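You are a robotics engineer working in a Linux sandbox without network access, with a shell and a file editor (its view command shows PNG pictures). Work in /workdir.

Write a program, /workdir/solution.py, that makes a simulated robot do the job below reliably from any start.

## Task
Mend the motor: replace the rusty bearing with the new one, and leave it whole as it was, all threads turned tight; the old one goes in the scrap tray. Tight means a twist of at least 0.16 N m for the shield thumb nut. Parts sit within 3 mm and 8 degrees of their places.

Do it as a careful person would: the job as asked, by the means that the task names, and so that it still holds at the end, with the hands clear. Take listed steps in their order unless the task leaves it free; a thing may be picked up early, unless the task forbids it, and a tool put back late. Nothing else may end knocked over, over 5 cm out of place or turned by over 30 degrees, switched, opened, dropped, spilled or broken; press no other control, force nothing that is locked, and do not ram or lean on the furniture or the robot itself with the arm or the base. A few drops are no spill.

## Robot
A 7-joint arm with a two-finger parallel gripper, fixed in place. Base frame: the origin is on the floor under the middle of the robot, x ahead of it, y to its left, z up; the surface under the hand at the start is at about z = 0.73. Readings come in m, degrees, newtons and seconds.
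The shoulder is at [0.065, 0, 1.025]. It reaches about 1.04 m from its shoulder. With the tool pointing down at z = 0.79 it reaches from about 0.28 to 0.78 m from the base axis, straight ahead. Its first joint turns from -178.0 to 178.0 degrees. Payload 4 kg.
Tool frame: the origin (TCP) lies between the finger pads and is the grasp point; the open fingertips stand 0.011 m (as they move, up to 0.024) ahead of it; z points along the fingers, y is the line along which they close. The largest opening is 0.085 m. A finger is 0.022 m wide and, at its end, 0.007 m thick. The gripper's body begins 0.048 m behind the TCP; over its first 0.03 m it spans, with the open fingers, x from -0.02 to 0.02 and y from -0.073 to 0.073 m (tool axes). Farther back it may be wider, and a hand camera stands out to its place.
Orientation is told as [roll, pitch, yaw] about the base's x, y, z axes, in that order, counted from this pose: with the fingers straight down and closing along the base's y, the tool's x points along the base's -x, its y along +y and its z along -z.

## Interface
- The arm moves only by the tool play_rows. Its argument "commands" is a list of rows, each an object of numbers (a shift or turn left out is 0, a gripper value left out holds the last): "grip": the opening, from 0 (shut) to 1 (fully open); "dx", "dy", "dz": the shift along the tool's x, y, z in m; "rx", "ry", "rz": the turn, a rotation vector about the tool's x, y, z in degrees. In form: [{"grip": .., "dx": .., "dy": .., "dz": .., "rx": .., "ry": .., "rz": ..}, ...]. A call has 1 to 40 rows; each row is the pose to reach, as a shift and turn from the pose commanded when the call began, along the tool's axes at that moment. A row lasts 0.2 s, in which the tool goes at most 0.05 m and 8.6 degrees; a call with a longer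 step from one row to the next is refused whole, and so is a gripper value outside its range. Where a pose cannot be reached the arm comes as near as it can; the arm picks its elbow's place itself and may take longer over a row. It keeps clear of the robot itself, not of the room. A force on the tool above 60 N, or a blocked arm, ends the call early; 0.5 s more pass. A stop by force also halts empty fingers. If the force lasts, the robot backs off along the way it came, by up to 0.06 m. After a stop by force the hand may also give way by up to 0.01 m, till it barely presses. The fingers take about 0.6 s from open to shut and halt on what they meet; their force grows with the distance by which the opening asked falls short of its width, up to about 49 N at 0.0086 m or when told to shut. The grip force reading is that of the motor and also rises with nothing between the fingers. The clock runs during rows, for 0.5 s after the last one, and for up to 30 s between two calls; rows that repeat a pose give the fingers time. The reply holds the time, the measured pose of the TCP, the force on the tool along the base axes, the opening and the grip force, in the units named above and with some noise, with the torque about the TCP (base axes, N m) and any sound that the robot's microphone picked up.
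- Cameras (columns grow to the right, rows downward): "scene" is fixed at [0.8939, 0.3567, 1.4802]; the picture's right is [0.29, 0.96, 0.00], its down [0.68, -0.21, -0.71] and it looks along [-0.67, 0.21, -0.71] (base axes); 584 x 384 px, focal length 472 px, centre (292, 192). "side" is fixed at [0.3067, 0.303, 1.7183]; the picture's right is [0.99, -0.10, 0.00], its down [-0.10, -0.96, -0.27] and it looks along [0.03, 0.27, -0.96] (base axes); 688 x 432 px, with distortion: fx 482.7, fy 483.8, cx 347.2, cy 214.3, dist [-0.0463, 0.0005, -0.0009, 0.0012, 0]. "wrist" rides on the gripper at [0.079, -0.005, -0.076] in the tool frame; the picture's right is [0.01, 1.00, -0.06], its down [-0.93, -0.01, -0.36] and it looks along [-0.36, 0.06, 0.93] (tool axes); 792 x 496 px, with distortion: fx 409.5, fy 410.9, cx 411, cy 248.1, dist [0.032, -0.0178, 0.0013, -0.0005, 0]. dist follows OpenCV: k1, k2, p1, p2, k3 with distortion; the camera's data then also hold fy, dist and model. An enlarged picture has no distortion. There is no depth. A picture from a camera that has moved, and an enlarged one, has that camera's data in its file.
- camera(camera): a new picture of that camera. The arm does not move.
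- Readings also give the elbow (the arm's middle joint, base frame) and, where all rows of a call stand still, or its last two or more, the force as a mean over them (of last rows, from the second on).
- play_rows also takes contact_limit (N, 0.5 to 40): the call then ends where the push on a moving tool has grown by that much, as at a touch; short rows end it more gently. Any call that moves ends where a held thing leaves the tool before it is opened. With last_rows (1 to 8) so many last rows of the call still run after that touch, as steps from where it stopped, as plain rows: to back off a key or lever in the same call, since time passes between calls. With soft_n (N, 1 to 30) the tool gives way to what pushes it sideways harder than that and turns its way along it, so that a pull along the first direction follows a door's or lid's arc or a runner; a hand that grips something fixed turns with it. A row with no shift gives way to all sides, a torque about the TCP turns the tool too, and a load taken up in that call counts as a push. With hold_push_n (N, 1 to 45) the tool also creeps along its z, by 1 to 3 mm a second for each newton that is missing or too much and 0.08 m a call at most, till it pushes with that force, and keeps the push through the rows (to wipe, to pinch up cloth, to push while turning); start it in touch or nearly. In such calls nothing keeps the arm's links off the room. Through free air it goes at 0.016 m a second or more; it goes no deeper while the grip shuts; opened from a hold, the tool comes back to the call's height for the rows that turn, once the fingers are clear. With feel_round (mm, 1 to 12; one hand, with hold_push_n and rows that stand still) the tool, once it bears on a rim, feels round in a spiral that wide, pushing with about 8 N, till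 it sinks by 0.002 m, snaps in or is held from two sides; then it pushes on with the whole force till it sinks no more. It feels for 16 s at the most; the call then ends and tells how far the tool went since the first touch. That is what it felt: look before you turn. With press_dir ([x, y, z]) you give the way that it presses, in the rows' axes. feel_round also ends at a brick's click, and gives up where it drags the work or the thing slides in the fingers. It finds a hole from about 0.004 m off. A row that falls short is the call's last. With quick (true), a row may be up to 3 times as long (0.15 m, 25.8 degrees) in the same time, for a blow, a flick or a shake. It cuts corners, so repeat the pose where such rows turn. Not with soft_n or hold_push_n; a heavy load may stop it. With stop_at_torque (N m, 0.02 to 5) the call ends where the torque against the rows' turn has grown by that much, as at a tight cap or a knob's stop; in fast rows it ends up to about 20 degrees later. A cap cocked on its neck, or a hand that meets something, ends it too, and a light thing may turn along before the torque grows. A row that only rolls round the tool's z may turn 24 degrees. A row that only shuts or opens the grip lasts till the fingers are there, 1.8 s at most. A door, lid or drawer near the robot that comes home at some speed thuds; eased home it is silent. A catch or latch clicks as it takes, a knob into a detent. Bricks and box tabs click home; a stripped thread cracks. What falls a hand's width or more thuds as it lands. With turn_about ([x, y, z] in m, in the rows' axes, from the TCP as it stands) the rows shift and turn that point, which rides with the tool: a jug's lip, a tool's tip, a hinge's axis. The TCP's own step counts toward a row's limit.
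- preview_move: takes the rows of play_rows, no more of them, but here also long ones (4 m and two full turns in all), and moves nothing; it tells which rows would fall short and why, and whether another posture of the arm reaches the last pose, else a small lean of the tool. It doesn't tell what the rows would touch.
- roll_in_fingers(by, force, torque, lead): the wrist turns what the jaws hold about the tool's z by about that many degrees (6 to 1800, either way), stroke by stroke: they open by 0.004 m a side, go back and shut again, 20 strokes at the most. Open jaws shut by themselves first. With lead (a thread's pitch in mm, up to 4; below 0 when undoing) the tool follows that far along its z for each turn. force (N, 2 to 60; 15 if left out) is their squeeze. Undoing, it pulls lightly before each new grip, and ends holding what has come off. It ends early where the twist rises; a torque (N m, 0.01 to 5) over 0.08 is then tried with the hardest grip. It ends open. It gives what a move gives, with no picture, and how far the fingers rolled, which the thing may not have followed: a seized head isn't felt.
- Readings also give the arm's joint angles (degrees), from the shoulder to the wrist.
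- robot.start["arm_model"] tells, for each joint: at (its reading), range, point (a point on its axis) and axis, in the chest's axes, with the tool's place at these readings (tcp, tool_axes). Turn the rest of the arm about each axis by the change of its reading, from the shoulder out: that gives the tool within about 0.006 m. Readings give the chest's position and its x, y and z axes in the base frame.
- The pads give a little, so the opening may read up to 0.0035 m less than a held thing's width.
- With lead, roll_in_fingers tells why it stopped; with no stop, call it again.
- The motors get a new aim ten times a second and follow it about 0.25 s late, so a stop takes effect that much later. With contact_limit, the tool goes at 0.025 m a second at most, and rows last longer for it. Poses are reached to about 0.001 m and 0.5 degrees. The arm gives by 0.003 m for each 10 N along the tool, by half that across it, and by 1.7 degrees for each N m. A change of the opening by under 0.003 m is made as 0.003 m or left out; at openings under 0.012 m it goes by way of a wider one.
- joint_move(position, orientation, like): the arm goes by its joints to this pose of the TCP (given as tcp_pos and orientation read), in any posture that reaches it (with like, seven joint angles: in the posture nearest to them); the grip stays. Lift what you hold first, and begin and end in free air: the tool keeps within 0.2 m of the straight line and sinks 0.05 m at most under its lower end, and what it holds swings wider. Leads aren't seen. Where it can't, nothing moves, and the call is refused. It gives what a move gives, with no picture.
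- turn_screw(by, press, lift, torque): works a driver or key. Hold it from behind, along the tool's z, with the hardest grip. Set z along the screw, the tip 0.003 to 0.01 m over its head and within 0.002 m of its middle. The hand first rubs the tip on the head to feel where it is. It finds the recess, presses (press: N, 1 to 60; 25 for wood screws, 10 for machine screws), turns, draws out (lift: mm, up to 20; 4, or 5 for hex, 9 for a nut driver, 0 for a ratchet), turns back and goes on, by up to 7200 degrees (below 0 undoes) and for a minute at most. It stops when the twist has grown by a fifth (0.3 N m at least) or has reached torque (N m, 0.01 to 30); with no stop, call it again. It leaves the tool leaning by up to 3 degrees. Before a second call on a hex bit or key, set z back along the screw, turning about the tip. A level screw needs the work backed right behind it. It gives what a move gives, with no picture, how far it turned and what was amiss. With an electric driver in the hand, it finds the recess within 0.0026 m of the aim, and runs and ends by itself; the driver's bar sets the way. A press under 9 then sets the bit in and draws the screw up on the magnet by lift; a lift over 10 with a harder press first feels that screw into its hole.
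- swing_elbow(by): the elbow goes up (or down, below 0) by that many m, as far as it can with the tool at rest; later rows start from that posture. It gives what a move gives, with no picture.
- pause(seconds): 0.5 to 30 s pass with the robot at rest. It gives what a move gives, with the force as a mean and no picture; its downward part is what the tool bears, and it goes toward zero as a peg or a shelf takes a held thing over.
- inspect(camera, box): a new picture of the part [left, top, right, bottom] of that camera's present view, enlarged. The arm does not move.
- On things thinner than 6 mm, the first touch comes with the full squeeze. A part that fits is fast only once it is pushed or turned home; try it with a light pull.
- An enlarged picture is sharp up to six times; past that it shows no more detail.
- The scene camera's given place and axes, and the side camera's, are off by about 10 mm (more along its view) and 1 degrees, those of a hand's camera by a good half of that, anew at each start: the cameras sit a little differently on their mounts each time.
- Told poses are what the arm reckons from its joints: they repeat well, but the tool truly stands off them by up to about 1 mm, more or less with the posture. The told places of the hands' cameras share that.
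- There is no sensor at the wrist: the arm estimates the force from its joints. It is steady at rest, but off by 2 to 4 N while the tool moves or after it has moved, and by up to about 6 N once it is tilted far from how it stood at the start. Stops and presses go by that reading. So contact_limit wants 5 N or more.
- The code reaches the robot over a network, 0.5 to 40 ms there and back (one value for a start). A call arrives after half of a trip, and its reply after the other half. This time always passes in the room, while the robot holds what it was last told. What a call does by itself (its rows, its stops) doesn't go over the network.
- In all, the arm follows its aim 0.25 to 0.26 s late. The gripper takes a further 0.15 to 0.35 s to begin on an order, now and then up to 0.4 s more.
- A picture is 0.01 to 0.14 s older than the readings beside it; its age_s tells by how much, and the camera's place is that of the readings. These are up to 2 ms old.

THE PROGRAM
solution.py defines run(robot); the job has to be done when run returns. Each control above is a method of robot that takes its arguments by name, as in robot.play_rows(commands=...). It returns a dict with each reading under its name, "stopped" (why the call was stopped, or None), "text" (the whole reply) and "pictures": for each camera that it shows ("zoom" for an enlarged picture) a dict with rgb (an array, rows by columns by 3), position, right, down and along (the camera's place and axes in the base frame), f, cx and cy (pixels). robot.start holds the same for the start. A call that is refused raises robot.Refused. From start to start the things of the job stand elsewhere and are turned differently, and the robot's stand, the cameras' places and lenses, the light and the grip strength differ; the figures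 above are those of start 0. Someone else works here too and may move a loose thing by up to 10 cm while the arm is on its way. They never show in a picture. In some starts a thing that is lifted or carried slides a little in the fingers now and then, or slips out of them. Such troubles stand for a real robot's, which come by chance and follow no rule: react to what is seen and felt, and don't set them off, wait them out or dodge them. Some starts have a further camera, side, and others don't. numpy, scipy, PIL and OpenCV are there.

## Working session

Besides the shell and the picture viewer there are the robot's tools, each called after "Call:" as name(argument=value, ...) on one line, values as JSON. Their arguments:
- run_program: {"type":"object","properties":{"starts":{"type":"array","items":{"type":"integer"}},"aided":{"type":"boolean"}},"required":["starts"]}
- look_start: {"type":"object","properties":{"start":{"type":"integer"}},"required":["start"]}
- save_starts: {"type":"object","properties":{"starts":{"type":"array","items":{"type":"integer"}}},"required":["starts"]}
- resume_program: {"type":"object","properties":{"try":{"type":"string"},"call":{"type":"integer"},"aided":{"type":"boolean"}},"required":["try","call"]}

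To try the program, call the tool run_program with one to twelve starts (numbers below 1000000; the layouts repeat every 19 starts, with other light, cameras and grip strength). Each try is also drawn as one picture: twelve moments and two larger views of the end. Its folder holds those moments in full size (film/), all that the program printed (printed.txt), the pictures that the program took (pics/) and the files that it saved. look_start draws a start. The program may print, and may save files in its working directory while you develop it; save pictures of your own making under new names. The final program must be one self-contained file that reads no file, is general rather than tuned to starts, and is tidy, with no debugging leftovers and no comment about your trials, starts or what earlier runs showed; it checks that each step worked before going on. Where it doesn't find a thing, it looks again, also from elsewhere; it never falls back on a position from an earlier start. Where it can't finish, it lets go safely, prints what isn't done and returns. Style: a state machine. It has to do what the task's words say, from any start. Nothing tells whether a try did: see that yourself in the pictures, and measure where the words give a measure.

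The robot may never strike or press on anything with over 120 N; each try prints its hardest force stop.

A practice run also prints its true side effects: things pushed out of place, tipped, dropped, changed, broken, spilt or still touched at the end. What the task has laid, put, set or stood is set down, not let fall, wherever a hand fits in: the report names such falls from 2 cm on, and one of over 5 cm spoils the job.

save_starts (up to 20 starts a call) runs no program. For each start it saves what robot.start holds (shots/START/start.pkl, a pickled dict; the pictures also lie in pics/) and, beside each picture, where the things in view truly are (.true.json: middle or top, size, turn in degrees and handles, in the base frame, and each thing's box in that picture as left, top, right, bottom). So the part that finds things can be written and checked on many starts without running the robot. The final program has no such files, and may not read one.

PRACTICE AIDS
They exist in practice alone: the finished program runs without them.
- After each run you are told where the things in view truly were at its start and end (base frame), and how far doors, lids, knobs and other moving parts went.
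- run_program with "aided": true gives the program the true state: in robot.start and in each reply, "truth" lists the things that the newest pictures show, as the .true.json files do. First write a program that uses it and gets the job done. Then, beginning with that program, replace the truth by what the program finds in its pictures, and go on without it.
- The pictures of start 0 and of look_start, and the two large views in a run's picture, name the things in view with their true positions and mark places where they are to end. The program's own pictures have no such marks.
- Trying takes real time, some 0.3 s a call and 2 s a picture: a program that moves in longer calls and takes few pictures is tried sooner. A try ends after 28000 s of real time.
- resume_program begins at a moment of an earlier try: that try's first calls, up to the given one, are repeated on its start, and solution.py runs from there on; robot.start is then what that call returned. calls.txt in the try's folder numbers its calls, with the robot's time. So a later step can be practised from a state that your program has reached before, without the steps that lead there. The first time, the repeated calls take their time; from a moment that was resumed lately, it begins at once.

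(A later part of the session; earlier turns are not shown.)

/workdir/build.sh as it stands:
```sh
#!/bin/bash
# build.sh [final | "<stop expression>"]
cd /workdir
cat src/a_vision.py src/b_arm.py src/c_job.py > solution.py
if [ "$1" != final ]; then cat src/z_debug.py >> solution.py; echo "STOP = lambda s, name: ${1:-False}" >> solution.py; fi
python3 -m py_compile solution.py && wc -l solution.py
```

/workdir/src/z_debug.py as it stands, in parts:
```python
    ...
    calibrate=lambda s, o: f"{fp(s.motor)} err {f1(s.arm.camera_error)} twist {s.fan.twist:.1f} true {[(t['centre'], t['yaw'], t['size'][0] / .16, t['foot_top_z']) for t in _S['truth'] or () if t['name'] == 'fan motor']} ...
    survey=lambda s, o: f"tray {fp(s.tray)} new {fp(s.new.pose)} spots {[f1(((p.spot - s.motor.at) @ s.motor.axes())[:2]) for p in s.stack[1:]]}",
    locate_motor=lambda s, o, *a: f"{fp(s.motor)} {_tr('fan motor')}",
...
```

```bash
cd /workdir && cat src/b_arm.py
```

```text
# ---------------------------------------------------------------- the arm

SHOULDER = np.array([0.06, 0.0, 1.025])
WRIST_REACH, HAND_LENGTH = 0.728, 0.31
ZERO_ORIENTATION = np.diag([-1.0, 1.0, -1.0])
FULL_OPENING = 0.085
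TOUCH = 7.0  # N


class Setback(Exception):
    """A step did not work out."""


def azimuth(point):
    return math.degrees(math.atan2(point[1] - SHOULDER[1], point[0] - SHOULDER[0]))


def fingertip(width):
    """How far the fingertips stand ahead of the TCP at this opening."""
    return math.sqrt(0.055 ** 2 - (width / 2 - 0.0072) ** 2) - 0.031


def in_reach(at, direction=-UP):
    return np.linalg.norm(at - HAND_LENGTH * direction - SHOULDER, axis=-1) < WRIST_REACH


def heading_of(axes):
    return math.degrees(math.atan2(axes[1, 0], axes[0, 0]))


def fingers_down(heading, pitch=0.0):
    """Tool axes with the camera standing out toward the heading; a pitch swings the fingers that way."""
    return spin(heading) @ np.diag([1.0, -1.0, -1.0]) @ turn([0, math.radians(pitch), 0])


def hand_axes(at, heading, pitch=0.0, standoff=0.0):
    """Tool axes that point down at a place, leaning outward as far as the arm's reach demands."""
    hinge = spin(azimuth(at)) @ [0, -1, 0]
    for lean in np.radians(range(60)):
        axes = turn(hinge * lean) @ fingers_down(heading, pitch)
        if in_reach(at - standoff * axes[:, 2], axes[:, 2]):
            return axes
    raise Setback("the place is out of reach")


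class Arm:
    """The robot's moves in base axes. It keeps the pose last commanded, from which rows count."""

    def __init__(self, robot):
        self.robot = robot
        self.camera_error, self.snapped = np.zeros(6), False
        self.read(robot.start)
        self.lose_aim()

    def read(self, reply):
        self.at = np.array(reply["tcp_pos"])
        orientation = Rotation.from_euler("xyz", reply["orientation"], degrees=True)
        self.axes = orientation.as_matrix() @ ZERO_ORIENTATION
        self.force = np.array(reply["contact_force"])
        self.width = reply["gripper_width"]
        self.snapped |= "snap" in str(reply.get("heard"))
        self.joints = reply["joint angles"]
        return reply["stopped"] or ""

    def lose_aim(self):
        """Lets the measured pose stand in for the commanded one till the next glide."""
        self.aim, self.aim_axes, self.aim_known = self.at, self.axes, False

    def play(self, steps, **options):
        """Plays steps of (position, axes, opening or None); True if a touch ended them."""
        rows = []
        for at, axes, width in steps:
            rotation = Rotation.from_matrix(self.aim_axes.T @ axes).as_rotvec(degrees=True)
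            values = np.r_[(at - self.aim) @ self.aim_axes, rotation].round(6)
            rows.append(dict(zip(("dx", "dy", "dz", "rx", "ry", "rz"), values.tolist())))
            if width is not None:
                rows[-1]["grip"] = float(min(width / FULL_OPENING, 1))
        reply = self.robot.play_rows(commands=rows, **options)
        stopped = self.read(reply)
        if "as much as was asked" in stopped:
            way = at - self.aim
            self.aim = self.aim + way * ((self.at - self.aim) @ way) / (way @ way)
            self.aim_known = False
            return True
        if stopped or "out of reach" in reply["text"]:
            self.lose_aim()
            raise Setback(stopped or "the move left the arm's reach")
        self.aim, self.aim_axes = at, axes
        return False

    def glide(self, at, axes, **options):
        """A straight move through free air, rolling the way that the last joint allows."""
        start, ends = self.aim, (self.aim_axes, axes)
        first, last = map(heading_of, ends)
        roll = wrap(last - azimuth(at)) - wrap(first - azimuth(start)) + wrap(azimuth(at) - azimuth(start))
        lean, final_lean = (Rotation.from_matrix(a @ fingers_down(heading_of(a)).T).as_rotvec() for a in ends)
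        tipping = math.degrees(np.linalg.norm(final_lean - lean))
        count = math.ceil(max(np.linalg.norm(at - start) / 0.035, (abs(roll) + tipping) / 8, 1))
        steps = [(start + f * (at - start),
                  turn(lean + f * (final_lean - lean)) @ fingers_down(first + f * roll), None)
                 for f in np.arange(1, count + 1) / count]
        size = math.ceil(count / math.ceil(max(abs(roll) / 100 + tipping / 50, count / 40)))
        for begin in range(0, count, size):
            if self.play(steps[begin:begin + size], **options):
                self.lose_aim()
                raise Setback("the hand met something")
            self.settle()

    def settle(self):
        """Raises an elbow that has swung aside, and makes the commanded pose exactly known."""
        if abs(self.joints[2]) > 30:
            self.read(self.robot.swing_elbow(by=0.3))
            self.aim_known = False
        if not self.aim_known:
            angles = Rotation.from_matrix(self.aim_axes @ ZERO_ORIENTATION).as_euler("xyz", degrees=True)
            with suppress(self.robot.Refused):
                self.read(self.robot.joint_move(position=self.aim.tolist(),
                                                orientation=angles.tolist(), like=self.joints))
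                self.aim_known = True

    def shift(self, by, step=0.03, **options):
        count = int(np.clip(math.ceil(np.linalg.norm(by) / step), 1, 40))
        return self.play([(self.aim + by * i / count, self.aim_axes, None)
                          for i in range(1, count + 1)], **options)

    def twirl(self, steps):
        """Plays steps of (rise, clockwise turn in degrees, opening or None) about the vertical."""
        self.play([(self.aim + rise * UP, spin(-degrees) @ self.aim_axes, width)
                   for rise, degrees, width in steps])

    def feel(self, by, step=0.005):
        """A straight move that ends at a touch; True if it touched."""
        return self.shift(by, step, contact_limit=TOUCH)

    def touch_down(self, z):
        """Sinks till it touches, expecting that with the TCP at z; tells how much higher it did."""
        drop = self.aim[2] - z - 6 * MM
        if drop > 6 * MM:
            self.feel(-drop * UP)
        if not self.feel((z - 14 * MM - self.aim[2]) * UP, 2 * MM):
            return -math.inf
        return self.at[2] - z

    def rise(self, z):
        """Goes straight up to z, leaning only where the reach has come to its end."""
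        level = z
        while level > self.aim[2] and not in_reach(at_height(self.aim, level), self.aim_axes[:, 2]):
            level -= 5 * MM
        if level > self.aim[2] + MM:
            self.shift((level - self.aim[2]) * UP)
        if z > self.aim[2] + MM:
            top = at_height(self.aim, z)
            self.glide(top, hand_axes(top, heading_of(self.aim_axes)))

    def relax(self):
        """Takes back what the arm is pushing or pulling with."""
        with suppress(Setback):
            self.shift(self.at - self.aim, 0.01)

    def press(self, newtons):
        """Presses down that hard, or till something snaps home; tells how far it sank."""
        idle, start = self.force, self.at[2]
        for _ in range(45):
            load = self.force - idle
            if load[2] > newtons or self.snapped:
                break
            with suppress(Setback):
                self.shift(np.r_[0.1 * MM * load[:2], -3.5 * MM], 2 * MM)
        self.relax()
        return start - self.at[2]

    def grip(self, width):
        self.play([(self.aim, self.aim_axes, width)])

    def view(self):
        """The wrist camera's picture, once the arm has come to rest."""
        self.read(self.robot.pause(seconds=0.5))
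        return View(self.robot.camera(camera="wrist")["pictures"]["wrist"], self.camera_error)

    def close_up(self, view, edges, pose):
        """An enlarged picture of the part of the wrist camera's view that holds the outline."""
        pixels = view.project(pose.point(edges[:, :3]))
        low, high = pixels.min(0), pixels.max(0)
        extent = view.size * np.clip(((high - low + 40) / view.size).max(), 0.25, 1)
        if extent[0] > 0.75 * view.size[0]:
            return view
        corner = np.clip((low + high - extent) / 2, 0, view.size - extent)
        box = np.r_[corner, corner + extent].astype(int).tolist()
        return View(self.robot.inspect(camera="wrist", box=box)["pictures"]["zoom"], self.camera_error)
```

```bash
cd /workdir && cat src/a_vision.py; cat dev/ed.py; cat dev/rec.py
```

```text
"""Replaces the rusty bearing of a fan motor with the new one.

The job is a state machine (class Repair). Parts are found by fitting their outlines to the
wrist camera's pictures; heights and seats are confirmed by touch.
"""
import math
from collections import Counter
from contextlib import suppress
from dataclasses import dataclass, replace
from enum import Enum, auto
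from operator import itemgetter

import cv2
import numpy as np
from scipy import fft, ndimage, optimize
from scipy.spatial.transform import Rotation

MM = 0.001
UP = np.array([0.0, 0.0, 1.0])


# ---------------------------------------------------------------- geometry

def spin(degrees):
    """Rotation matrix about z."""
    return Rotation.from_euler("z", degrees, degrees=True).as_matrix()


def turn(vector):
    """Rotation matrix of a rotation vector in radians."""
    return Rotation.from_rotvec(vector).as_matrix()


def wrap(degrees, period=360.0):
    return (degrees + period / 2) % period - period / 2


def apart(a, b):
    """Level distance between points."""
    return np.linalg.norm((a - b)[..., :2], axis=-1)


def at_height(point, z):
    return np.array([point[0], point[1], z])


@dataclass(frozen=True, eq=False)
class Pose:
    """The middle of a thing's foot, its heading (degrees), scale and tilt (radians)."""
    at: np.ndarray
    yaw: float = 0.0
    size: float = 1.0
    tilt: tuple = (0.0, 0.0)

    def axes(self):
        return turn([*self.tilt, 0]) @ spin(self.yaw)

    def upright(self):
        return self.axes()[2, 2] > 0.7

    def point(self, local_mm):
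        return self.at + np.asarray(local_mm) * MM * self.size @ self.axes().T


# ---------------------------------------------------------------- outlines
# An outline is an array of edge samples, each a point (mm) and a tangent.

def ring(radius, z, x=0.0, start=0.0, end=360.0):
    """A level circle or arc."""
    count = int(np.clip(radius * 4, 24, 72) * (end - start) / 360)
    a = np.radians(np.linspace(start, end, count, endpoint=False))
    c, s = np.cos(a), np.sin(a)
    return np.c_[x + radius * c, radius * s, z + 0 * a, -s, c, 0 * a]


def chain(*corners, gap=4.0):
    """Straight lines through the corners."""
    samples = []
    for a, b in zip(np.array(corners[:-1], float), np.array(corners[1:], float)):
        length = np.linalg.norm(b - a)
        count = max(1, round(length / gap))
        samples += [np.r_[a + (b - a) * (i + 0.5) / count, (b - a) / length] for i in range(count)]
    return np.array(samples)


def joined(*outlines):
    return np.vstack(outlines)


def moved(edges, shift=(0, 0, 0), yaw=0.0):
    r = spin(yaw)
    return np.c_[edges[:, :3] @ r.T + shift, edges[:, 3:] @ r.T]


def repeated(edges, times, first=0.0):
    """Copies spread evenly round the z axis."""
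    return joined(*(moved(edges, yaw=first + 360 * i / times) for i in range(times)))


@dataclass(frozen=True, eq=False)
class Shape:
    """A kind of part at scale 1, in mm from the middle of its foot."""
    face: np.ndarray    # the nearly level outline that it is searched by
    detail: np.ndarray  # further edges, for the exact fit
    period: float       # turn after which it looks the same; 0 if round
    radius: float
    height: float
    seat: float         # height of its foot on the motor
    waist: float        # diameter where it is gripped
    tips: float         # height of the fingertips in that grip
    straddle: float     # opening at which the fingertips stand on its top
    barrels: tuple = ()  # of a part that can land any way up: (radius, low, high) of each
    underside: np.ndarray = None


NOTHING = np.zeros((0, 6))
BLADE = chain((16.6, -11.2, 13.2), (31, -22.9, 13.3), (52.9, -43.9, 13.1), (62.7, -40.9, 15.1),
              (72.1, -33.1, 16.6), (78, -20, 18.8), (80.4, 0, 21.8), (78.1, 19.3, 24.5),
              (72.3, 33, 26.6), (62.9, 41, 28.4), (53, 44, 29.9), (31.5, 23.6, 29.9),
              (16.5, 11.3, 29.8))
SLOT = chain((28, 1.9, 5.1), (41.9, 1.9, 5.1), (41.9, -1.9, 5.1), (28, -1.9, 5.1), (28, 1.9, 5.1))
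EAR = joined(ring(10.35, 5.1, 60, -110, 110), chain((46, 9, 5.1), (54, 9, 5.1), gap=2),
             chain((46, -9, 5.1), (54, -9, 5.1), gap=2))

CAP = Shape(ring(10, 15), NOTHING,
            period=0, radius=11, height=15, seat=115, waist=22, tips=2, straddle=13.2,
            barrels=((11, 0.4, 10), (11, 11.3, 14)), underside=joined(ring(7, 0), ring(6, 1)))
FAN = Shape(repeated(BLADE, 3, 90), ring(18.5, 44),
            period=120, radius=81, height=44, seat=70, waist=38, tips=32.5, straddle=20)
NUT = Shape(joined(ring(10, 16), ring(3.25, 16)), NOTHING,
            period=0, radius=11, height=16, seat=61, waist=22, tips=3, straddle=13.2,
            barrels=((7.5, 0.6, 6), (11.1, 6.8, 15.2)), underside=joined(ring(6.7, 0), ring(3.9, 0)))
SHIELD = Shape(joined(ring(47.1, 5.1), repeated(SLOT, 12, 15), repeated(EAR, 2)),
               joined(ring(21.4, 20), ring(9.5, 20)),
               period=180, radius=71, height=20, seat=56, waist=43, tips=7.5, straddle=23)
BEARING = Shape(joined(*(ring(r, 10) for r in (15.5, 12.95, 8.45, 5.9))), NOTHING,
                period=0, radius=16, height=10, seat=60, waist=32, tips=1.2, straddle=19.3)

MOTOR_HEIGHT, MOTOR_RADIUS, SHAFT_TOP, STUD_TOP, STUD_X = 130, 95, 124, 75, 60
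PLATE = repeated(chain((79.9, -61.75, 5), (79.9, 61.75, 5), (-79.9, 61.75, 5), gap=6), 2)
HOUSING = joined(ring(47, 56), ring(43.2, 56), repeated(ring(6.1, 56, STUD_X), 2))
STUDS = repeated(ring(2.1, STUD_TOP, STUD_X), 2)
SHAFT = ring(4.5, SHAFT_TOP)


# ---------------------------------------------------------------- vision

MOUNT_ERROR = np.array([0.006, 0.006, 0.015, 0.01, 0.01, 0.01])  # likely size, m and radians


def sample(image, pixels):
    grid = np.clip(pixels, -1e4, 1e4).astype(np.float32)
    return cv2.remap(image, grid, None, cv2.INTER_LINEAR, borderMode=cv2.BORDER_REPLICATE)


def slopes(image):
    return [cv2.Sobel(image, cv2.CV_32F, *way, scale=0.125) for way in ((1, 0), (0, 1))]


def tint(colours):
    """The shares of red, green and blue, which shade leaves alone."""
    return (colours + 3) / (colours + 3).sum(-1, keepdims=True)


class View:
    """One picture with its camera's place, corrected by the error of the camera's mount."""

    def __init__(self, picture, error=np.zeros(6)):
        self.rgb = np.asarray(picture["rgb"], np.float32)
        self.size = np.array(self.rgb.shape[1::-1])
        self.focal = np.array([picture["f"], picture.get("fy", picture["f"])])
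        self.centre = np.array([picture["cx"], picture["cy"]]) - 0.5
        self.dist = picture.get("dist", np.zeros(5))
        self.told_at = np.array(picture["position"], float)
        told = np.array([picture[k] for k in ("right", "down", "along")], float).T
        self.told_axes = Rotation.from_matrix(told).as_matrix()
        self.slopes = slopes(cv2.GaussianBlur(self.rgb, (0, 0), 1.0))
        self.correct(error)

    def correct(self, error):
        self.error = error
        self.at = self.told_at + self.told_axes @ error[:3]
        self.axes = self.told_axes @ turn(error[3:])

    def project(self, points):
        local = (points - self.at) @ self.axes
        depth = np.maximum(local[..., 2], 1e-3)
        x, y = local[..., 0] / depth, local[..., 1] / depth
        k1, k2, p1, p2, k3 = self.dist
        r2 = np.minimum(x * x + y * y, 2.5)
        gain = 1 + r2 * (k1 + r2 * (k2 + r2 * k3))
        bent = np.stack([x * gain + 2 * p1 * x * y + p2 * (r2 + 2 * x * x),
                         y * gain + p1 * (r2 + 2 * y * y) + 2 * p2 * x * y], -1)
        return bent * self.focal + self.centre

    def pixels_per_m(self, point):
        return self.focal[0] / max((point - self.at) @ self.axes[:, 2], 0.02)

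    def inside(self, pixels):
        return np.all((pixels > 2) & (pixels < self.size - 3), -1)

    def onto_level(self, points, z):
        """Where the lines of sight through the points meet the height z."""
        rays = points - self.at
        return self.at + rays * (z - self.at[2]) / rays[..., 2:]

    def from_above(self, middle, half, cell):
        """The picture laid onto the level plane through middle: colours, validity, places."""
        steps = np.arange(-round(half / cell), round(half / cell) + 1) * cell
        x, y = np.meshgrid(steps, steps)
        places = np.stack([x, y, 0 * x], -1) + middle
        pixels = self.project(places)
        blur = max(0.5, 0.4 * cell * self.pixels_per_m(middle))
        return sample(cv2.GaussianBlur(self.rgb, (0, 0), blur), pixels), self.inside(pixels), places

    def contrast(self, pixels, normals):
        """Strength of edges that run square to the normals, at pixels of shape (n, m, 2)."""
        gx, gy = (sample(g, pixels) for g in self.slopes)
        nx, ny = normals[:, None, :1], normals[:, None, 1:]
        across = ((gx * nx + gy * ny) ** 2).sum(-1)
        along = ((gy * nx - gx * ny) ** 2).sum(-1)
        return np.sqrt(across) * (across > 6 * along) * self.inside(pixels)

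    def snap(self, edges, pose, reach):
        """The samples with an edge of the picture within reach: points, that edge, its normal."""
        pixels = self.project(pose.point(edges[:, :3]))
        along = self.project(pose.point(edges[:, :3] + 0.1 * edges[:, 3:])) - pixels
        along /= np.linalg.norm(along, axis=1, keepdims=True) + 1e-12
        normals = np.c_[-along[:, 1], along[:, 0]]
        span = max(2.0, reach * self.pixels_per_m(pose.point(edges[:, :3].mean(0))))
        shifts = np.linspace(-span, span, 2 * math.ceil(span * 1.5) + 1)
        profile = self.contrast(pixels[:, None] + shifts[None, :, None] * normals[:, None], normals)
        left, mid, right = profile[:, :-2], profile[:, 1:-1], profile[:, 2:]
        peaks = mid * ((mid >= left) & (mid > right) & (left > 0) & (right > 0) & (mid > 2.5))
        best = (np.sqrt(peaks) * np.exp(-(shifts[1:-1] / span) ** 2)).argmax(1)
        rows = np.arange(len(best))
        a, b, c = left[rows, best], mid[rows, best], right[rows, best]
        shift = shifts[best + 1] + (shifts[1] - shifts[0]) * (a - c) / (2 * (a - 2 * b + c) - 1e-9)
        found = peaks[rows, best] > 0
        return edges[found, :3], (pixels + shift[:, None] * normals)[found], normals[found]

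    def support(self, edges, pose):
        """The share of an outline that the picture shows at this pose."""
        return len(self.snap(edges, pose, 0.5 * MM)[0]) / len(edges)


def summits(scores, places, radius, taken, spacing):
    """The six best cells of a map within radius of its middle, outside the circles in taken."""
    scores = np.where(apart(places, places.mean((0, 1))) < radius, scores, -np.inf)
    for at, r in taken:
        scores[apart(places, at) < r] = -np.inf
    for _ in range(6):
        peak = np.unravel_index(scores.argmax(), scores.shape)
        if np.isfinite(scores[peak]):
            yield peak
        scores[apart(places, places[peak]) < spacing] = -np.inf


def search(view, face, guess, radius, period, sizes, taken):
    """The likeliest poses of a level outline within radius of the guess, best first."""
    span = np.linalg.norm(face[:, :2], axis=1).max() * MM * guess.size
    cell = max(span / 35, 0.8 * MM)
    middle = guess.point([0, 0, face[:, 2].mean()])
    colours, valid, places = view.from_above(middle, radius + span * max(sizes), cell)
    gx, gy = slopes(colours)
    field = ((gx + 1j * gy) ** 2).sum(-1)
    field = ndimage.gaussian_filter(field / (np.abs(field) + 60) * valid, 0.8)
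    shape = [fft.next_fast_len(len(field))] * 2
    spectrum = fft.fft2(field, shape)
    yaws = guess.yaw + (np.arange(-period / 2, period / 2, 4.0) if period else np.zeros(1))
    trials = [(yaw, size) for yaw in yaws for size in sizes]
    best, which = np.full(field.shape, -1.0), np.zeros(field.shape, int)
    for index, (yaw, size) in enumerate(trials):
        edges = moved(face, [0, 0, -face[:, 2].mean()], yaw) * MM * guess.size * size
        flat = view.onto_level(middle + edges[:, :3], middle[2])
        along = (view.onto_level(middle + edges[:, :3] + edges[:, 3:], middle[2]) - flat) @ [1, 1j, 0]
        cells = np.round((flat - middle) / cell).astype(int)
        stamp = np.zeros(shape, np.complex64)
        np.add.at(stamp, (cells[:, 1], cells[:, 0]), -(along / np.abs(along)) ** 2)
        score = fft.ifft2(spectrum * fft.fft2(stamp).conj()).real[:len(field), :len(field)]
        which[score > best] = index
        best = np.maximum(best, score)
    poses = []
    for peak in summits(best, places, radius, taken, 0.4 * span):
        yaw, size = trials[which[peak]]
        poses.append(Pose(places[peak] - (middle - guess.at) * size, yaw, guess.size * size))
    return poses


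def fit(views, edges, pose, reach, xy=0.01, z=0.0, yaw=0.0, size=0.0, tilt=0.0, mount=False):
    """Moves a pose till its outline lies on the pictures' edges, looking first within reach.

    The named values say how far each quantity may plausibly change. With mount, the error of
    the camera's mount is solved too, and left in the views.
    """
    spread = np.r_[xy, xy, z, yaw, size, tilt, tilt, MOUNT_ERROR * mount]
    free, error = np.flatnonzero(spread), views[0].error
    scales = [view.pixels_per_m(pose.point(edges[:, :3].mean(0))) for view in views]

    def apply(values):
        d = np.zeros(len(spread))
        d[free] = values * spread[free]
        for view in views if mount else ():
            view.correct(error + d[7:])
        return Pose(pose.at + d[:3], pose.yaw + d[3], pose.size + d[4], tuple(pose.tilt + d[5:7]))

    def misfit(values, pairs):
        trial = apply(values)
        return np.concatenate([((view.project(trial.point(points)) - pixels) * normals).sum(1) / k
                               for view, k, (points, pixels, normals) in zip(views, scales, pairs)])

    values, unit = np.zeros(len(free)), np.eye(len(free))
    for within in np.geomspace(reach, 0.6 * MM, 8):
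        pairs = [view.snap(edges, apply(values), within) for view in views]
        for _ in range(3):
            gaps = misfit(values, pairs)
            rates = np.array([(misfit(values + 1e-3 * e, pairs) - gaps) / 1e-3 for e in unit])
            weighted = rates / (4 * ((within / 4) ** 2 + gaps ** 2))
            values = values - np.linalg.solve(weighted @ rates.T + unit, weighted @ gaps + values)
    return apply(values)


def recognise(view, shape, guess, radius, taken=(), sizes=(1.0,), **freedom):
    """The pose of a part within radius of the guess, or None; taken lists circles to pass over."""
    def refined(pose):
        return fit([view], shape.face, pose, 3 * MM, yaw=5 * bool(shape.period), **freedom)

    def merit(pose):
        hidden = any(apart(pose.at, at) < r for at, r in taken)
        return 0 if hidden else view.support(shape.face, pose)

    best = refined(guess)
    if merit(best) < 0.75:
        poses = search(view, shape.face, guess, radius, shape.period, sizes, taken)
        best = max([best, *map(refined, poses)], key=merit)
    return best if merit(best) > 0.5 else None


def outline_from(view, shape, pose):
    """The edges of a part made of barrels that show toward the camera."""
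    eye = (view.at - pose.point([0, 0, shape.height / 2])) @ pose.axes()
    flanks = joined(*(chain((0, r, low), (0, r, high), gap=1) for r, low, high in shape.barrels))
    rims = [ring(r, z) for r, *ends in shape.barrels for z in ends]
    edges = joined(repeated(flanks, 2, math.degrees(math.atan2(eye[1], eye[0]))), *rims)
    x, y, z = (edges[:, None, :3] + np.arange(1, 20)[:, None] * eye / np.linalg.norm(eye)).T
    hidden = np.any([(np.hypot(x, y) < r - 0.2) & (low < z) & (z < high)
                     for r, low, high in shape.barrels], axis=(0, 1))
    facing = eye[2] / np.linalg.norm(eye)
    return joined(edges[~hidden], shape.face if facing > 0.15 else shape.underside if facing < -0.15 else NOTHING)


def attitude(view, shape, guess):
    """Which way up a part made of barrels lies near the guess: (support, pose)."""
    middle = np.array([0, 0, shape.height / 2])

    def match(tilt):
        pose = Pose(guess.point(middle), 0, guess.size, tuple(tilt))
        pose = replace(pose, at=pose.point(-middle))
        edges, axes = outline_from(view, shape, pose), pose.axes()
        turned = np.c_[edges[:, :3] @ axes.T, edges[:, 3:] @ axes.T]
        pose = replace(pose, at=search(view, turned, replace(pose, tilt=(0, 0)), 0.014, 0, (1,), ())[0].at)
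        pose = fit([view], edges, pose, 1.5 * MM, z=0.004, tilt=0.2 * (abs(axes[2, 2]) < 0.5))
        return view.support(edges, pose), pose

    lying = [spin(heading)[:2, 0] * math.pi / 2 for heading in range(0, 360, 15)]
    return max(map(match, [(0, 0), (math.pi, 0), *lying]), key=itemgetter(0))


def is_rusty(view, bearing):
    """Whether the seal of the bearing at this pose is brown rather than blue."""
    red, _, blue = tint(sample(view.rgb, view.project(bearing.point(ring(10.7, 10)[None, :, :3])))).T
    return np.median(red - blue) > 0


def find_lumps(view, middle, radius, taken):
    """Places where edges close round something of a nut's size that stands alone, likeliest first."""
    def mean(image, weights):
        return cv2.filter2D(image, -1, weights / np.count_nonzero(weights))

    colours, valid, places = view.from_above(middle, radius + 0.03, MM)
    gx, gy = slopes(np.log(colours + 15))
    field = ((gx + 1j * gy) ** 2).sum(-1)
    field *= valid / (abs(field) + 0.025 ** 2)
    offsets = np.arange(-26, 27) + 1j * np.arange(-26, 27)[:, None] + (1 + 2j) * 1e-3
    distance, sectors = abs(offsets), []
    for way in np.exp(1j * np.arange(6) * math.pi / 3):
        sector = (7 < distance) & (distance < 14.5) & (abs(np.angle(offsets / way)) < math.pi / 5)
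        outward = sector * (offsets / distance) ** 2
        sectors.append(mean(field.real, outward.real) + mean(field.imag, outward.imag)
                       + mean(abs(field), sector) / 2)
    scores = np.sort(sectors, 0)[:3].mean(0) - mean(abs(field), (18 < distance) & (distance < 26))
    return [places[peak] for peak in summits(scores - ~valid, places, radius, taken, 0.02)]


def find_tray(view, middle):
    """The pose of the red tray whose rim lies level with middle, x along its long side, or None."""
    cell = 1.5 * MM
    colours, valid, places = view.from_above(middle, 0.25, cell)
    shares = tint(colours)
    red = (shares[..., 0] > 0.43) & (shares[..., 1] - shares[..., 2] < 0.1) & valid
    red = ndimage.binary_opening(ndimage.binary_fill_holes(ndimage.binary_closing(red)), iterations=8)
    border = ~ndimage.binary_erosion(valid, iterations=2)
    labels, count = ndimage.label(red)
    trays = []
    for blob in (labels == label for label in range(1, count + 1)):
        centre, sides, yaw = cv2.minAreaRect(places[blob][:, :2].astype(np.float32))
        solid = blob.sum() * cell ** 2 > 0.88 * sides[0] * sides[1] and not border[blob].any()
        if solid and 0.055 < min(sides) < 0.105 and 0.075 < max(sides) < 0.14:
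            trays.append(Pose(np.array([*centre, middle[2]]), yaw + 90 * (sides[1] > sides[0])))
    return min(trays, key=lambda tray: apart(tray.at, middle), default=None)


def triangulate(sightings, motor):
    """A first motor pose and camera mount from (view, pose of the fan in it) pairs."""
    points = FAN.face[:, :3]
    pixels = [view.project(replace(fan, yaw=motor.yaw + wrap(fan.yaw - motor.yaw, FAN.period)).point(points))
              for view, fan in sightings]
    spread = np.r_[0.02, 0.02, 0.01, 5, 0.1, MOUNT_ERROR]

    def apply(values):
        d = values * spread
        for view, _ in sightings:
            view.correct(d[5:])
        return Pose(motor.at + d[:3], motor.yaw + d[3], 1 + d[4])

    def misfit(values):
        places = apply(values).point(points + [0, 0, FAN.seat])
        gaps = [view.project(places) - seen for (view, _), seen in zip(sightings, pixels)]
        return np.r_[np.ravel(gaps) / 20, values]

    return apply(optimize.least_squares(misfit, np.zeros(len(spread))).x)
def edit(f,*pairs):
    f='/workdir/src/'+f; s=open(f).read()
    for p in pairs:
        if len(p)==2:
            assert s.count(p[0])==1,(s.count(p[0]),p[0]); s=s.replace(*p)
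        else:
            assert s.count(p[0])==1,(s.count(p[0]),p[0]); i=s.index(p[0]); j=s.index(p[1],i+1); s=s[:i]+p[2]+s[j:]
    open(f,'w').write(s)
import sys,pickle,glob,re; sys.path[:0]=['/workdir/src','/workdir/dev']
exec(''.join(open('/workdir/src/'+f).read() for f in('a_vision.py','b_arm.py','c_job.py')))
class Run:
    def __init__(s,name):
        s.d='/workdir/runs/'+name; s.R=pickle.load(open(s.d+'/rec.pkl','rb')); s.log=open(s.d+'/log.txt').read().split('\n')
        files=sorted((f for f in glob.glob(s.d+'/pics/*.png') if not f.split('/')[-1].startswith('000')),key=lambda f:int(f.split('/')[-1].split('_')[0]))
        s.P=[None]; last=s.R[0][2]
        for n,k,r in s.R[1:]:
            if isinstance(r,str): continue
            if n not in('camera','inspect'): last=r
            for p in r['pictures'].values(): s.P.append((p,files[len(s.P)-1] if len(s.P)<=len(files) else None,last))
        l=[x for x in s.log if ' err ' in x]
        s.err=np.array(eval(l[-1].split(' err ')[1].split()[0]))/1000 if l else np.zeros(6)
        s.motor=s.pose(l[-1]) if l else None
    def pose(s,line):
        a=re.search(r'\(([-\d.,]+)\|([-\d.]+)\|([-\d.]+)\|',line); return Pose(np.array(eval(a[1]))/1000,float(a[2]),float(a[3]))
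    def pic(s,i): p,f,_=s.P[i]; return {**p,'rgb':cv2.imread(f)[:,:,::-1].copy()}
    def view(s,i): return View(s.pic(i),s.err)
    def tool(s,i):
        l=s.P[i][2]; return np.array(l['tcp_pos']),Rotation.from_euler('xyz',l['orientation'],degrees=True).as_matrix()@ZERO_ORIENTATION
    def lines(s,key):
        part=state=None
        for x in s.log:
            m=re.search(r'STATE (\w+) (.*) \d+$',x)
            if m: state,part=m[1],m[2]
            elif key in x and ' . ' not in x and 'SETBACK' not in x: yield int(re.search(r' p(\d+)',x)[1]),state,part,x
SH={'cap':CAP,'fan':FAN,'first nut':NUT,'second nut':NUT,'shield':SHIELD,'rusty bearing':BEARING,'new bearing':BEARING}
def draw(v,items,w=440,text=''):
    im=v.rgb.astype(np.uint8).copy()
    for e,p,c in items:
        for u in v.project(p.point(e[:,:3])): cv2.circle(im,tuple(np.clip(u*16,-1e5,1e5).astype(int)),28,c,-1,cv2.LINE_AA,4)
    im=cv2.resize(im,(w,w*496//792),interpolation=cv2.INTER_AREA); cv2.putText(im,text,(4,14),0,.45,(255,255,0),1); return im
def sheet(ims,cols):
    ims=ims+[ims[0]*0]*(-len(ims)%cols); cv2.imwrite('/tmp/m.png',np.vstack([np.hstack(ims[i:i+cols]) for i in range(0,len(ims),cols)])[:,:,::-1])
class Replay:
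    class Refused(Exception): pass
    def __init__(s,run): s.run=run; s.i=1; s.p=1; s.start=run.R[0][2]
    def __getattr__(s,name):
        def call(**k):
            n,_,r=s.run.R[s.i]; s.i+=1
            assert n==name,(n,name,s.i)
            if isinstance(r,str): raise s.Refused(r)
            r=dict(r); pics={}
            for c in r['pictures']: pics[c]=s.run.pic(s.p); s.p+=1
            r['pictures']=pics; return r
        return call
```

```bash
cd /workdir && sed -i 's/for p in s.stack\[1:\]\]}",/for p in s.stack[1:] if p.spot is not None]}",/' src/z_debug.py && grep -n "survey=" src/z_debug.py && ./build.sh && cat dev/exp_drop.py >> solution.py; echo 'DROPS=2; TRIES=4' >> solution.py; ls runs | tail -20; nproc
```

```text
42:    survey=lambda s, o: f"tray {fp(s.tray)} new {fp(s.new.pose)} spots {[f1(((p.spot - s.motor.at) @ s.motor.axes())[:2]) for p in s.stack[1:] if p.spot is not None]}",
1517 solution.py
019_start49
019_start50
019_start58
020_start44
020_start46
020_start50
020_start58
020_start6
021_start42
021_start47
022_start42
022_start43
022_start44
022_start46
022_start48
022_start58
023_start41
023_start45
023_start47
023_start50
2
```

```bash
cd /workdir && ./build.sh && cat dev/exp_drop.py >> solution.py; echo 'DROPS=4; TRIES=3' >> solution.py
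```

```text
1517 solution.py
```

Call:
run_program(starts=[41,45,47,50], aided=true)

```text
start 41: the program ran to its end; ended at 723 s after 470 calls; force stops 0; side effects: none; picture: runs/024_start41/film.png
truly, at the start (base frame, m): new bearing middle [0.532, 0.345, 0.755], turned -3.0 degrees; motor end shield middle [0.378, 0.449, 0.818], turned -3.0 degrees; motor fan middle [0.378, 0.456, 0.845], turned -3.0 degrees; shield thumb nut middle [0.316, 0.452, 0.822], turned 143.0 degrees; shield thumb nut middle [0.439, 0.446, 0.821], turned -3.0 degrees; shaft cap middle [0.378, 0.449, 0.876], turned -3.0 degrees; motor scrap top [0.657, 0.346, 0.754], turned -177.0 degrees; fan motor middle [0.378, 0.449, 0.814], turned -3.0 degrees; motor job board middle [0.377, 0.439, 0.744], turned -3.0 degrees; motor leaflet middle [0.364, 0.716, 0.871], turned -1.0 degrees
truly, at the end (base frame, m): new bearing middle [0.532, 0.345, 0.755], turned -3.0 degrees; motor end shield middle [0.194, 0.349, 0.766], turned -2.0 degrees; motor fan middle [0.302, 0.359, 0.775], turned 5.0 degrees; shield thumb nut middle [0.519, 0.425, 0.758], turned 68.0 degrees; shield thumb nut middle [0.174, 0.493, 0.758], turned -70.0 degrees; shaft cap middle [0.495, 0.361, 0.758], turned -156.0 degrees; rusty bearing middle [0.659, 0.346, 0.759], turned 93.0 degrees; motor scrap top [0.657, 0.346, 0.754], turned -177.0 degrees; fan motor middle [0.378, 0.449, 0.814], turned -3.0 degrees; motor job board middle [0.377, 0.439, 0.744], turned -3.0 degrees; scrap tray middle [0.657, 0.346, 0.761], turned -177.0 degrees; motor leaflet middle [0.364, 0.716, 0.871], turned -1.0 degrees
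PARK, cap: test drop
PARK, fan: test drop
TAKE_OFF, first nut: the fingers met something on their way down
TAKE_OFF, first nut: the fingers met something on their way down
FETCH, fan: it is not to be seen
FETCH, fan: it is not to be seen
FETCH, fan: it is not to be seen
Not done: the new bearing is not in place; the shield is not in place; the first nut is not in place; the second nut is not in place; the fan is not in place; the cap is not in place
sim 722.6 real 1067 calls 470 pics 108

start 45: the program ran to its end; ended at 840 s after 541 calls; force stops 0; side effects: motor nut0 was dropped, not set down; picture: runs/024_start45/film.png
truly, at the start (base frame, m): new bearing middle [0.532, 0.406, 0.753], turned 5.0 degrees; motor end shield middle [0.367, 0.487, 0.812], turned 5.0 degrees; motor fan middle [0.367, 0.494, 0.837], turned 5.0 degrees; shield thumb nut middle [0.425, 0.492, 0.817], turned -18.0 degrees; shaft cap middle [0.367, 0.487, 0.866], turned 5.0 degrees; motor scrap top [0.652, 0.403, 0.752], turned -177.0 degrees; fan motor middle [0.367, 0.487, 0.808], turned 5.0 degrees; motor job board middle [0.368, 0.478, 0.742], turned 5.0 degrees
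truly, at the end (base frame, m): new bearing middle [0.367, 0.488, 0.811], turned 102.0 degrees; motor end shield middle [0.368, 0.488, 0.812], turned 5.0 degrees; motor fan middle [0.202, 0.378, 0.77], turned 5.0 degrees; shield thumb nut middle [0.417, 0.482, 0.815], turned -49.0 degrees; shield thumb nut middle [0.099, 0.347, 0.756], turned 140.0 degrees; shaft cap middle [0.475, 0.38, 0.755], turned 11.0 degrees; rusty bearing middle [0.653, 0.404, 0.757], turned 93.0 degrees; motor scrap top [0.653, 0.403, 0.752], turned -177.0 degrees; fan motor middle [0.367, 0.487, 0.808], turned 5.0 degrees; motor job board middle [0.368, 0.478, 0.742], turned 5.0 degrees; motor leaflet middle [0.407, 0.765, 0.869], turned 1.0 degrees; scrap tray middle [0.653, 0.403, 0.76], turned -177.0 degrees
PARK, fan: test drop
PARK, second nut: test drop
FETCH, new bearing: test drop
MOUNT, first nut: test drop
FETCH, first nut: the hand met something
FETCH, first nut: the hand met something
FETCH, first nut: the hand met something
Not done: the first nut is not in place; the second nut is not in place; the fan is not in place; the cap is not in place
sim 840.2 real 1329 calls 541 pics 119

start 47: the program ran to its end; ended at 3509 s after 1972 calls; force stops 0; side effects: none; picture: runs/024_start47/film.png
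truly, at the start (base frame, m): new bearing middle [0.376, 0.551, 0.742], turned 4.0 degrees; motor end shield middle [0.213, 0.633, 0.807], turned 4.0 degrees; motor fan middle [0.212, 0.64, 0.835], turned 4.0 degrees; shield thumb nut middle [0.149, 0.628, 0.81], turned 4.0 degrees; shield thumb nut middle [0.277, 0.638, 0.81], turned 4.0 degrees; shaft cap middle [0.213, 0.633, 0.867], turned 4.0 degrees; motor scrap top [0.509, 0.567, 0.74], turned 102.0 degrees
truly, at the end (base frame, m): new bearing middle [0.376, 0.552, 0.742], turned 4.0 degrees; motor end shield middle [-0.031, 0.697, 0.747], turned 4.0 degrees; motor fan middle [0.029, 0.533, 0.76], turned 4.0 degrees; shield thumb nut middle [0.357, 0.621, 0.745], turned 23.0 degrees; shield thumb nut middle [0.406, 0.617, 0.745], turned -51.0 degrees; shaft cap middle [0.331, 0.518, 0.745], turned -19.0 degrees; rusty bearing middle [0.51, 0.568, 0.746], turned 11.0 degrees; motor scrap top [0.509, 0.567, 0.74], turned 102.0 degrees; fan motor middle [0.213, 0.633, 0.803], turned 4.0 degrees; motor job board middle [0.214, 0.624, 0.731], turned 4.0 degrees; scrap tray middle [0.509, 0.567, 0.747], turned 102.0 degrees
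PARK, cap: test drop
PARK, first nut: test drop
Not done: the new bearing is not in place; the shield is not in place; the first nut is not in place; the second nut is not in place; the fan is not in place; the cap is not in place
sim 3508.6 real 4267 calls 1972 pics 331

start 50: the program ran to its end; ended at 1260 s after 730 calls; force stops 0; side effects: motor fan was dropped, not set down; picture: runs/024_start50/film.png
truly, at the start (base frame, m): new bearing middle [0.428, 0.496, 0.751], turned 7.0 degrees; motor end shield middle [0.258, 0.576, 0.813], turned 7.0 degrees; motor fan middle [0.257, 0.582, 0.839], turned 7.0 degrees; shield thumb nut middle [0.319, 0.583, 0.817], turned 59.0 degrees; shaft cap middle [0.258, 0.576, 0.87], turned 7.0 degrees; motor scrap top [0.562, 0.509, 0.75], turned -161.0 degrees; scrap tray middle [0.562, 0.509, 0.756], turned -161.0 degrees; fan motor middle [0.258, 0.576, 0.809], turned 7.0 degrees
truly, at the end (base frame, m): new bearing middle [0.258, 0.576, 0.812], turned -10.0 degrees; motor end shield middle [0.258, 0.575, 0.813], turned 6.0 degrees; motor fan middle [0.197, 0.519, 0.796], turned -2.0 degrees; shield thumb nut middle [0.198, 0.569, 0.816], turned 164.0 degrees; shield thumb nut middle [0.319, 0.582, 0.816], turned 55.0 degrees; shaft cap middle [-0.017, 0.42, 0.754], turned -27.0 degrees; rusty bearing middle [0.564, 0.509, 0.755], turned 109.0 degrees; motor scrap top [0.562, 0.509, 0.75], turned -161.0 degrees; fan motor middle [0.258, 0.575, 0.809], turned 6.0 degrees; motor job board middle [0.259, 0.566, 0.74], turned 7.0 degrees; scrap tray middle [0.562, 0.509, 0.756], turned -161.0 degrees
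PARK, cap: test drop
PARK, shield: test drop
FETCH, cap: test drop
MOUNT, fan: test drop
FETCH, fan: it is not to be seen
FETCH, fan: it is not to be seen
FETCH, fan: it is not to be seen
Not done: the fan is not in place; the cap is not in place
sim 1259.9 real 1912 calls 730 pics 160
```

```bash
cd /workdir && for s in 41 45; do echo == $s; grep -v ' \. ' runs/024_start$s/log.txt | grep -v -e locate_motor -e 'STATE choose' -e measure_hold -e ' survey' -e 'locate_tray' | cut -c1-200 | tail -n 48; done
```

```text
== 41
   0    0.0 p0   STATE find_motor  0
   0    0.0 p0   EXP plan {('fan', 0): 0.05748259752457703, ('shield', 1): 0.09578340666157213, ('fan', 1): 0.2665376098408824, ('cap', 0): 0.23110913023812613}
   7    5.9 p3     find_motor (389.4,446.9,740.0|-2.6|1.0971|0.0,0.0)
   7    5.9 p3   STATE calibrate  7
  34   37.8 p12    calibrate (378.0,448.3,749.4|-2.8|1.0293|0.0,0.0) err -0.9,-5.9,1.8,4.0,-4.5,2.3 twist 0.1 true [([0.378, 0.449, 0.814], -3.0, 1.03125, [0.75, 0.878])]
  43   48.9 p14  STATE take_off cap 54
  58   67.2 p17  STATE park cap 79
  63   73.5 p17  EXP drop ('cap', 0) at 96.2,-130.5,121.8
  63   73.5 p17  SETBACK park test drop
  63   73.5 p17  STATE recover cap 88
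  74   87.7 p19  STATE take_off fan 100
  91  107.6 p21  STATE park fan 130
  95  112.4 p21  EXP drop ('fan', 0) at -29.9,-17.5,215.1
  95  112.4 p21  SETBACK park test drop
  95  112.4 p21  STATE recover fan 136
 104  123.5 p23  STATE take_off second nut 145
 130  236.5 p27  STATE park second nut 364
 152  262.2 p32  STATE take_off first nut 399
 161  272.9 p34  SETBACK take_off the fingers met something on their way down
 161  272.9 p34  STATE recover first nut 413
 176  288.3 p38  STATE take_off first nut 434
 186  302.3 p40    feel_for 7.25
 193  310.6 p40  SETBACK take_off the fingers met something on their way down
 193  310.6 p40  STATE recover first nut 462
 208  326.4 p44  STATE take_off first nut 483
 218  340.2 p46    feel_for 5.85
 240  445.8 p48  STATE park first nut 700
 262  473.1 p53  STATE take_off shield 737
 282  496.2 p56  STATE park shield 774
 292  507.9 p58  STATE take_off rusty bearing 798
 319  555.3 p62  STATE discard rusty bearing 903
 335  575.1 p66  STATE fetch fan 928
 347  588.1 p70    examine rejected (306.6,354.7,751.8|6.7|1.0293|6.9,-8.2) [('302.0,359.0,775.0', 5.0, 14)]
 378  622.6 p80    locate (347.1,432.9,749.4|-2.7|1.0293|0.0,0.0) [('302.0,359.0,775.0', 5.0, 14)]
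 378  622.6 p80  SETBACK fetch it is not to be seen
 378  622.6 p80  STATE recover fan 975
 380  624.4 p80  STATE fetch fan 976
 392  637.5 p84    examine rejected (307.1,354.9,751.6|5.9|1.0293|8.7,-9.8) [('302.0,359.0,775.0', 5.0, 14)]
 423  671.4 p94    locate (347.1,432.9,749.4|-2.7|1.0293|0.0,0.0) [('302.0,359.0,775.0', 5.0, 14)]
 423  671.4 p94  SETBACK fetch it is not to be seen
 423  671.4 p94  STATE recover fan 1020
 425  673.1 p94  STATE fetch fan 1021
 437  684.8 p98    examine rejected (306.6,354.8,751.8|6.3|1.0293|7.8,-8.9) [('302.0,359.0,775.0', 5.0, 14)]
 468  720.2 p108   locate (347.1,432.9,749.4|-2.7|1.0293|0.0,0.0) [('302.0,359.0,775.0', 5.0, 14)]
 468  720.2 p108 SETBACK fetch it is not to be seen
 468  720.2 p108 STATE give_up fan 1066
 468  720.2 p108 STATE recover fan 1066
== 45
 302  542.5 p61  STATE fetch fan 891
 316  558.0 p65    locate (207.3,372.6,747.9|17.1|0.9701|0.0,0.0) [('206.0,379.0,770.0', 17.0, 0)]
 320  564.8 p65  STATE park fan 916
 329  575.0 p67  STATE fetch new bearing 932
 340  588.8 p70    locate (531.6,406.3,747.9|0.0|0.9701|0.0,0.0) [('532.0,406.0,753.0', 5.0, 0)]
 350  600.7 p72  EXP drop ('new bearing', 1) at 157.7,-93.6,175.6
 350  600.7 p72  SETBACK fetch test drop
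 350  600.7 p72  STATE recover new bearing 964
 352  602.6 p72  STATE fetch new bearing 965
 361  614.2 p75    locate (519.6,439.4,747.9|0.0|0.9701|-0.6,-0.8) [('520.0,439.0,753.0', 41.0, 180)]
 365  621.1 p75  STATE park new bearing 985
 376  634.3 p78  STATE fetch new bearing 1014
 386  645.3 p81    locate (486.2,555.1,747.9|4.5|0.9701|0.0,0.0) [('487.0,555.0,753.0', 101.0, 180)]
 394  654.1 p83  STATE mount new bearing 1039
 417  690.4 p87  STATE secure new bearing 1103
 422  695.7 p87    feel_for 1.04
 435  709.4 p87  STATE fetch shield 1138
 449  723.1 p92    locate (166.5,535.9,747.9|4.8|0.9701|0.0,0.0) [('167.0,536.0,758.0', 5.0, 0)]
 455  731.1 p93  STATE mount shield 1167
 462  741.2 p94  STATE secure shield 1187
 467  746.9 p94    feel_for 0.52
 468  748.0 p94  STATE fetch first nut 1196
 478  759.1 p97    locate (502.0,467.2,747.9|4.5|0.9701|0.0,0.0) [('502.0,467.0,756.0', -54.0, 0), ('99.0,347.0,756.0', 140.0, 0)]
 485  768.3 p99  STATE mount first nut 1222
 489  773.4 p99  EXP drop ('first nut', 1) at 33.2,-7.7,177.6
 489  773.4 p99  SETBACK mount test drop
 489  773.4 p99  STATE recover first nut 1228
 491  775.5 p99  STATE fetch first nut 1230
 498  778.5 p103   spot_fallen (339.1,515.1,757.2|0.0|0.9701|-85.9,8.3) [('417.0,482.0,815.0', -50.0, 0), ('99.0,347.0,756.0', 140.0, 0)]
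 500  789.2 p103 SETBACK examine the hand met something
 500  789.2 p103 SETBACK locate the hand met something
 500  789.2 p103 SETBACK fetch the hand met something
 500  789.2 p103 STATE recover first nut 1248
 503  792.0 p103 STATE fetch first nut 1258
 511  797.9 p107   spot_fallen None [('416.0,482.0,815.0', -49.0, 0), ('99.0,347.0,756.0', 140.0, 0)]
 517  802.9 p111   spot_fallen (356.1,447.3,755.4|0.0|0.9701|79.4,33.9) [('416.0,482.0,815.0', -49.0, 0), ('99.0,347.0,756.0', 140.0, 0)]
 519  813.2 p111 SETBACK examine the hand met something
 519  813.2 p111 SETBACK locate the hand met something
 519  813.2 p111 SETBACK fetch the hand met something
 519  813.2 p111 STATE recover first nut 1285
 522  816.2 p111 STATE fetch first nut 1294
 530  821.6 p115   spot_fallen None [('416.0,482.0,815.0', -49.0, 0), ('99.0,347.0,756.0', 140.0, 0)]
 536  826.8 p119   spot_fallen (334.4,522.1,755.3|0.0|0.9701|-83.8,15.9) [('416.0,482.0,815.0', -49.0, 0), ('99.0,347.0,756.0', 140.0, 0)]
 538  837.4 p119 SETBACK examine the hand met something
 538  837.4 p119 SETBACK locate the hand met something
 538  837.4 p119 SETBACK fetch the hand met something
 538  837.4 p119 STATE give_up first nut 1320
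 538  837.4 p119 STATE recover first nut 1320
```

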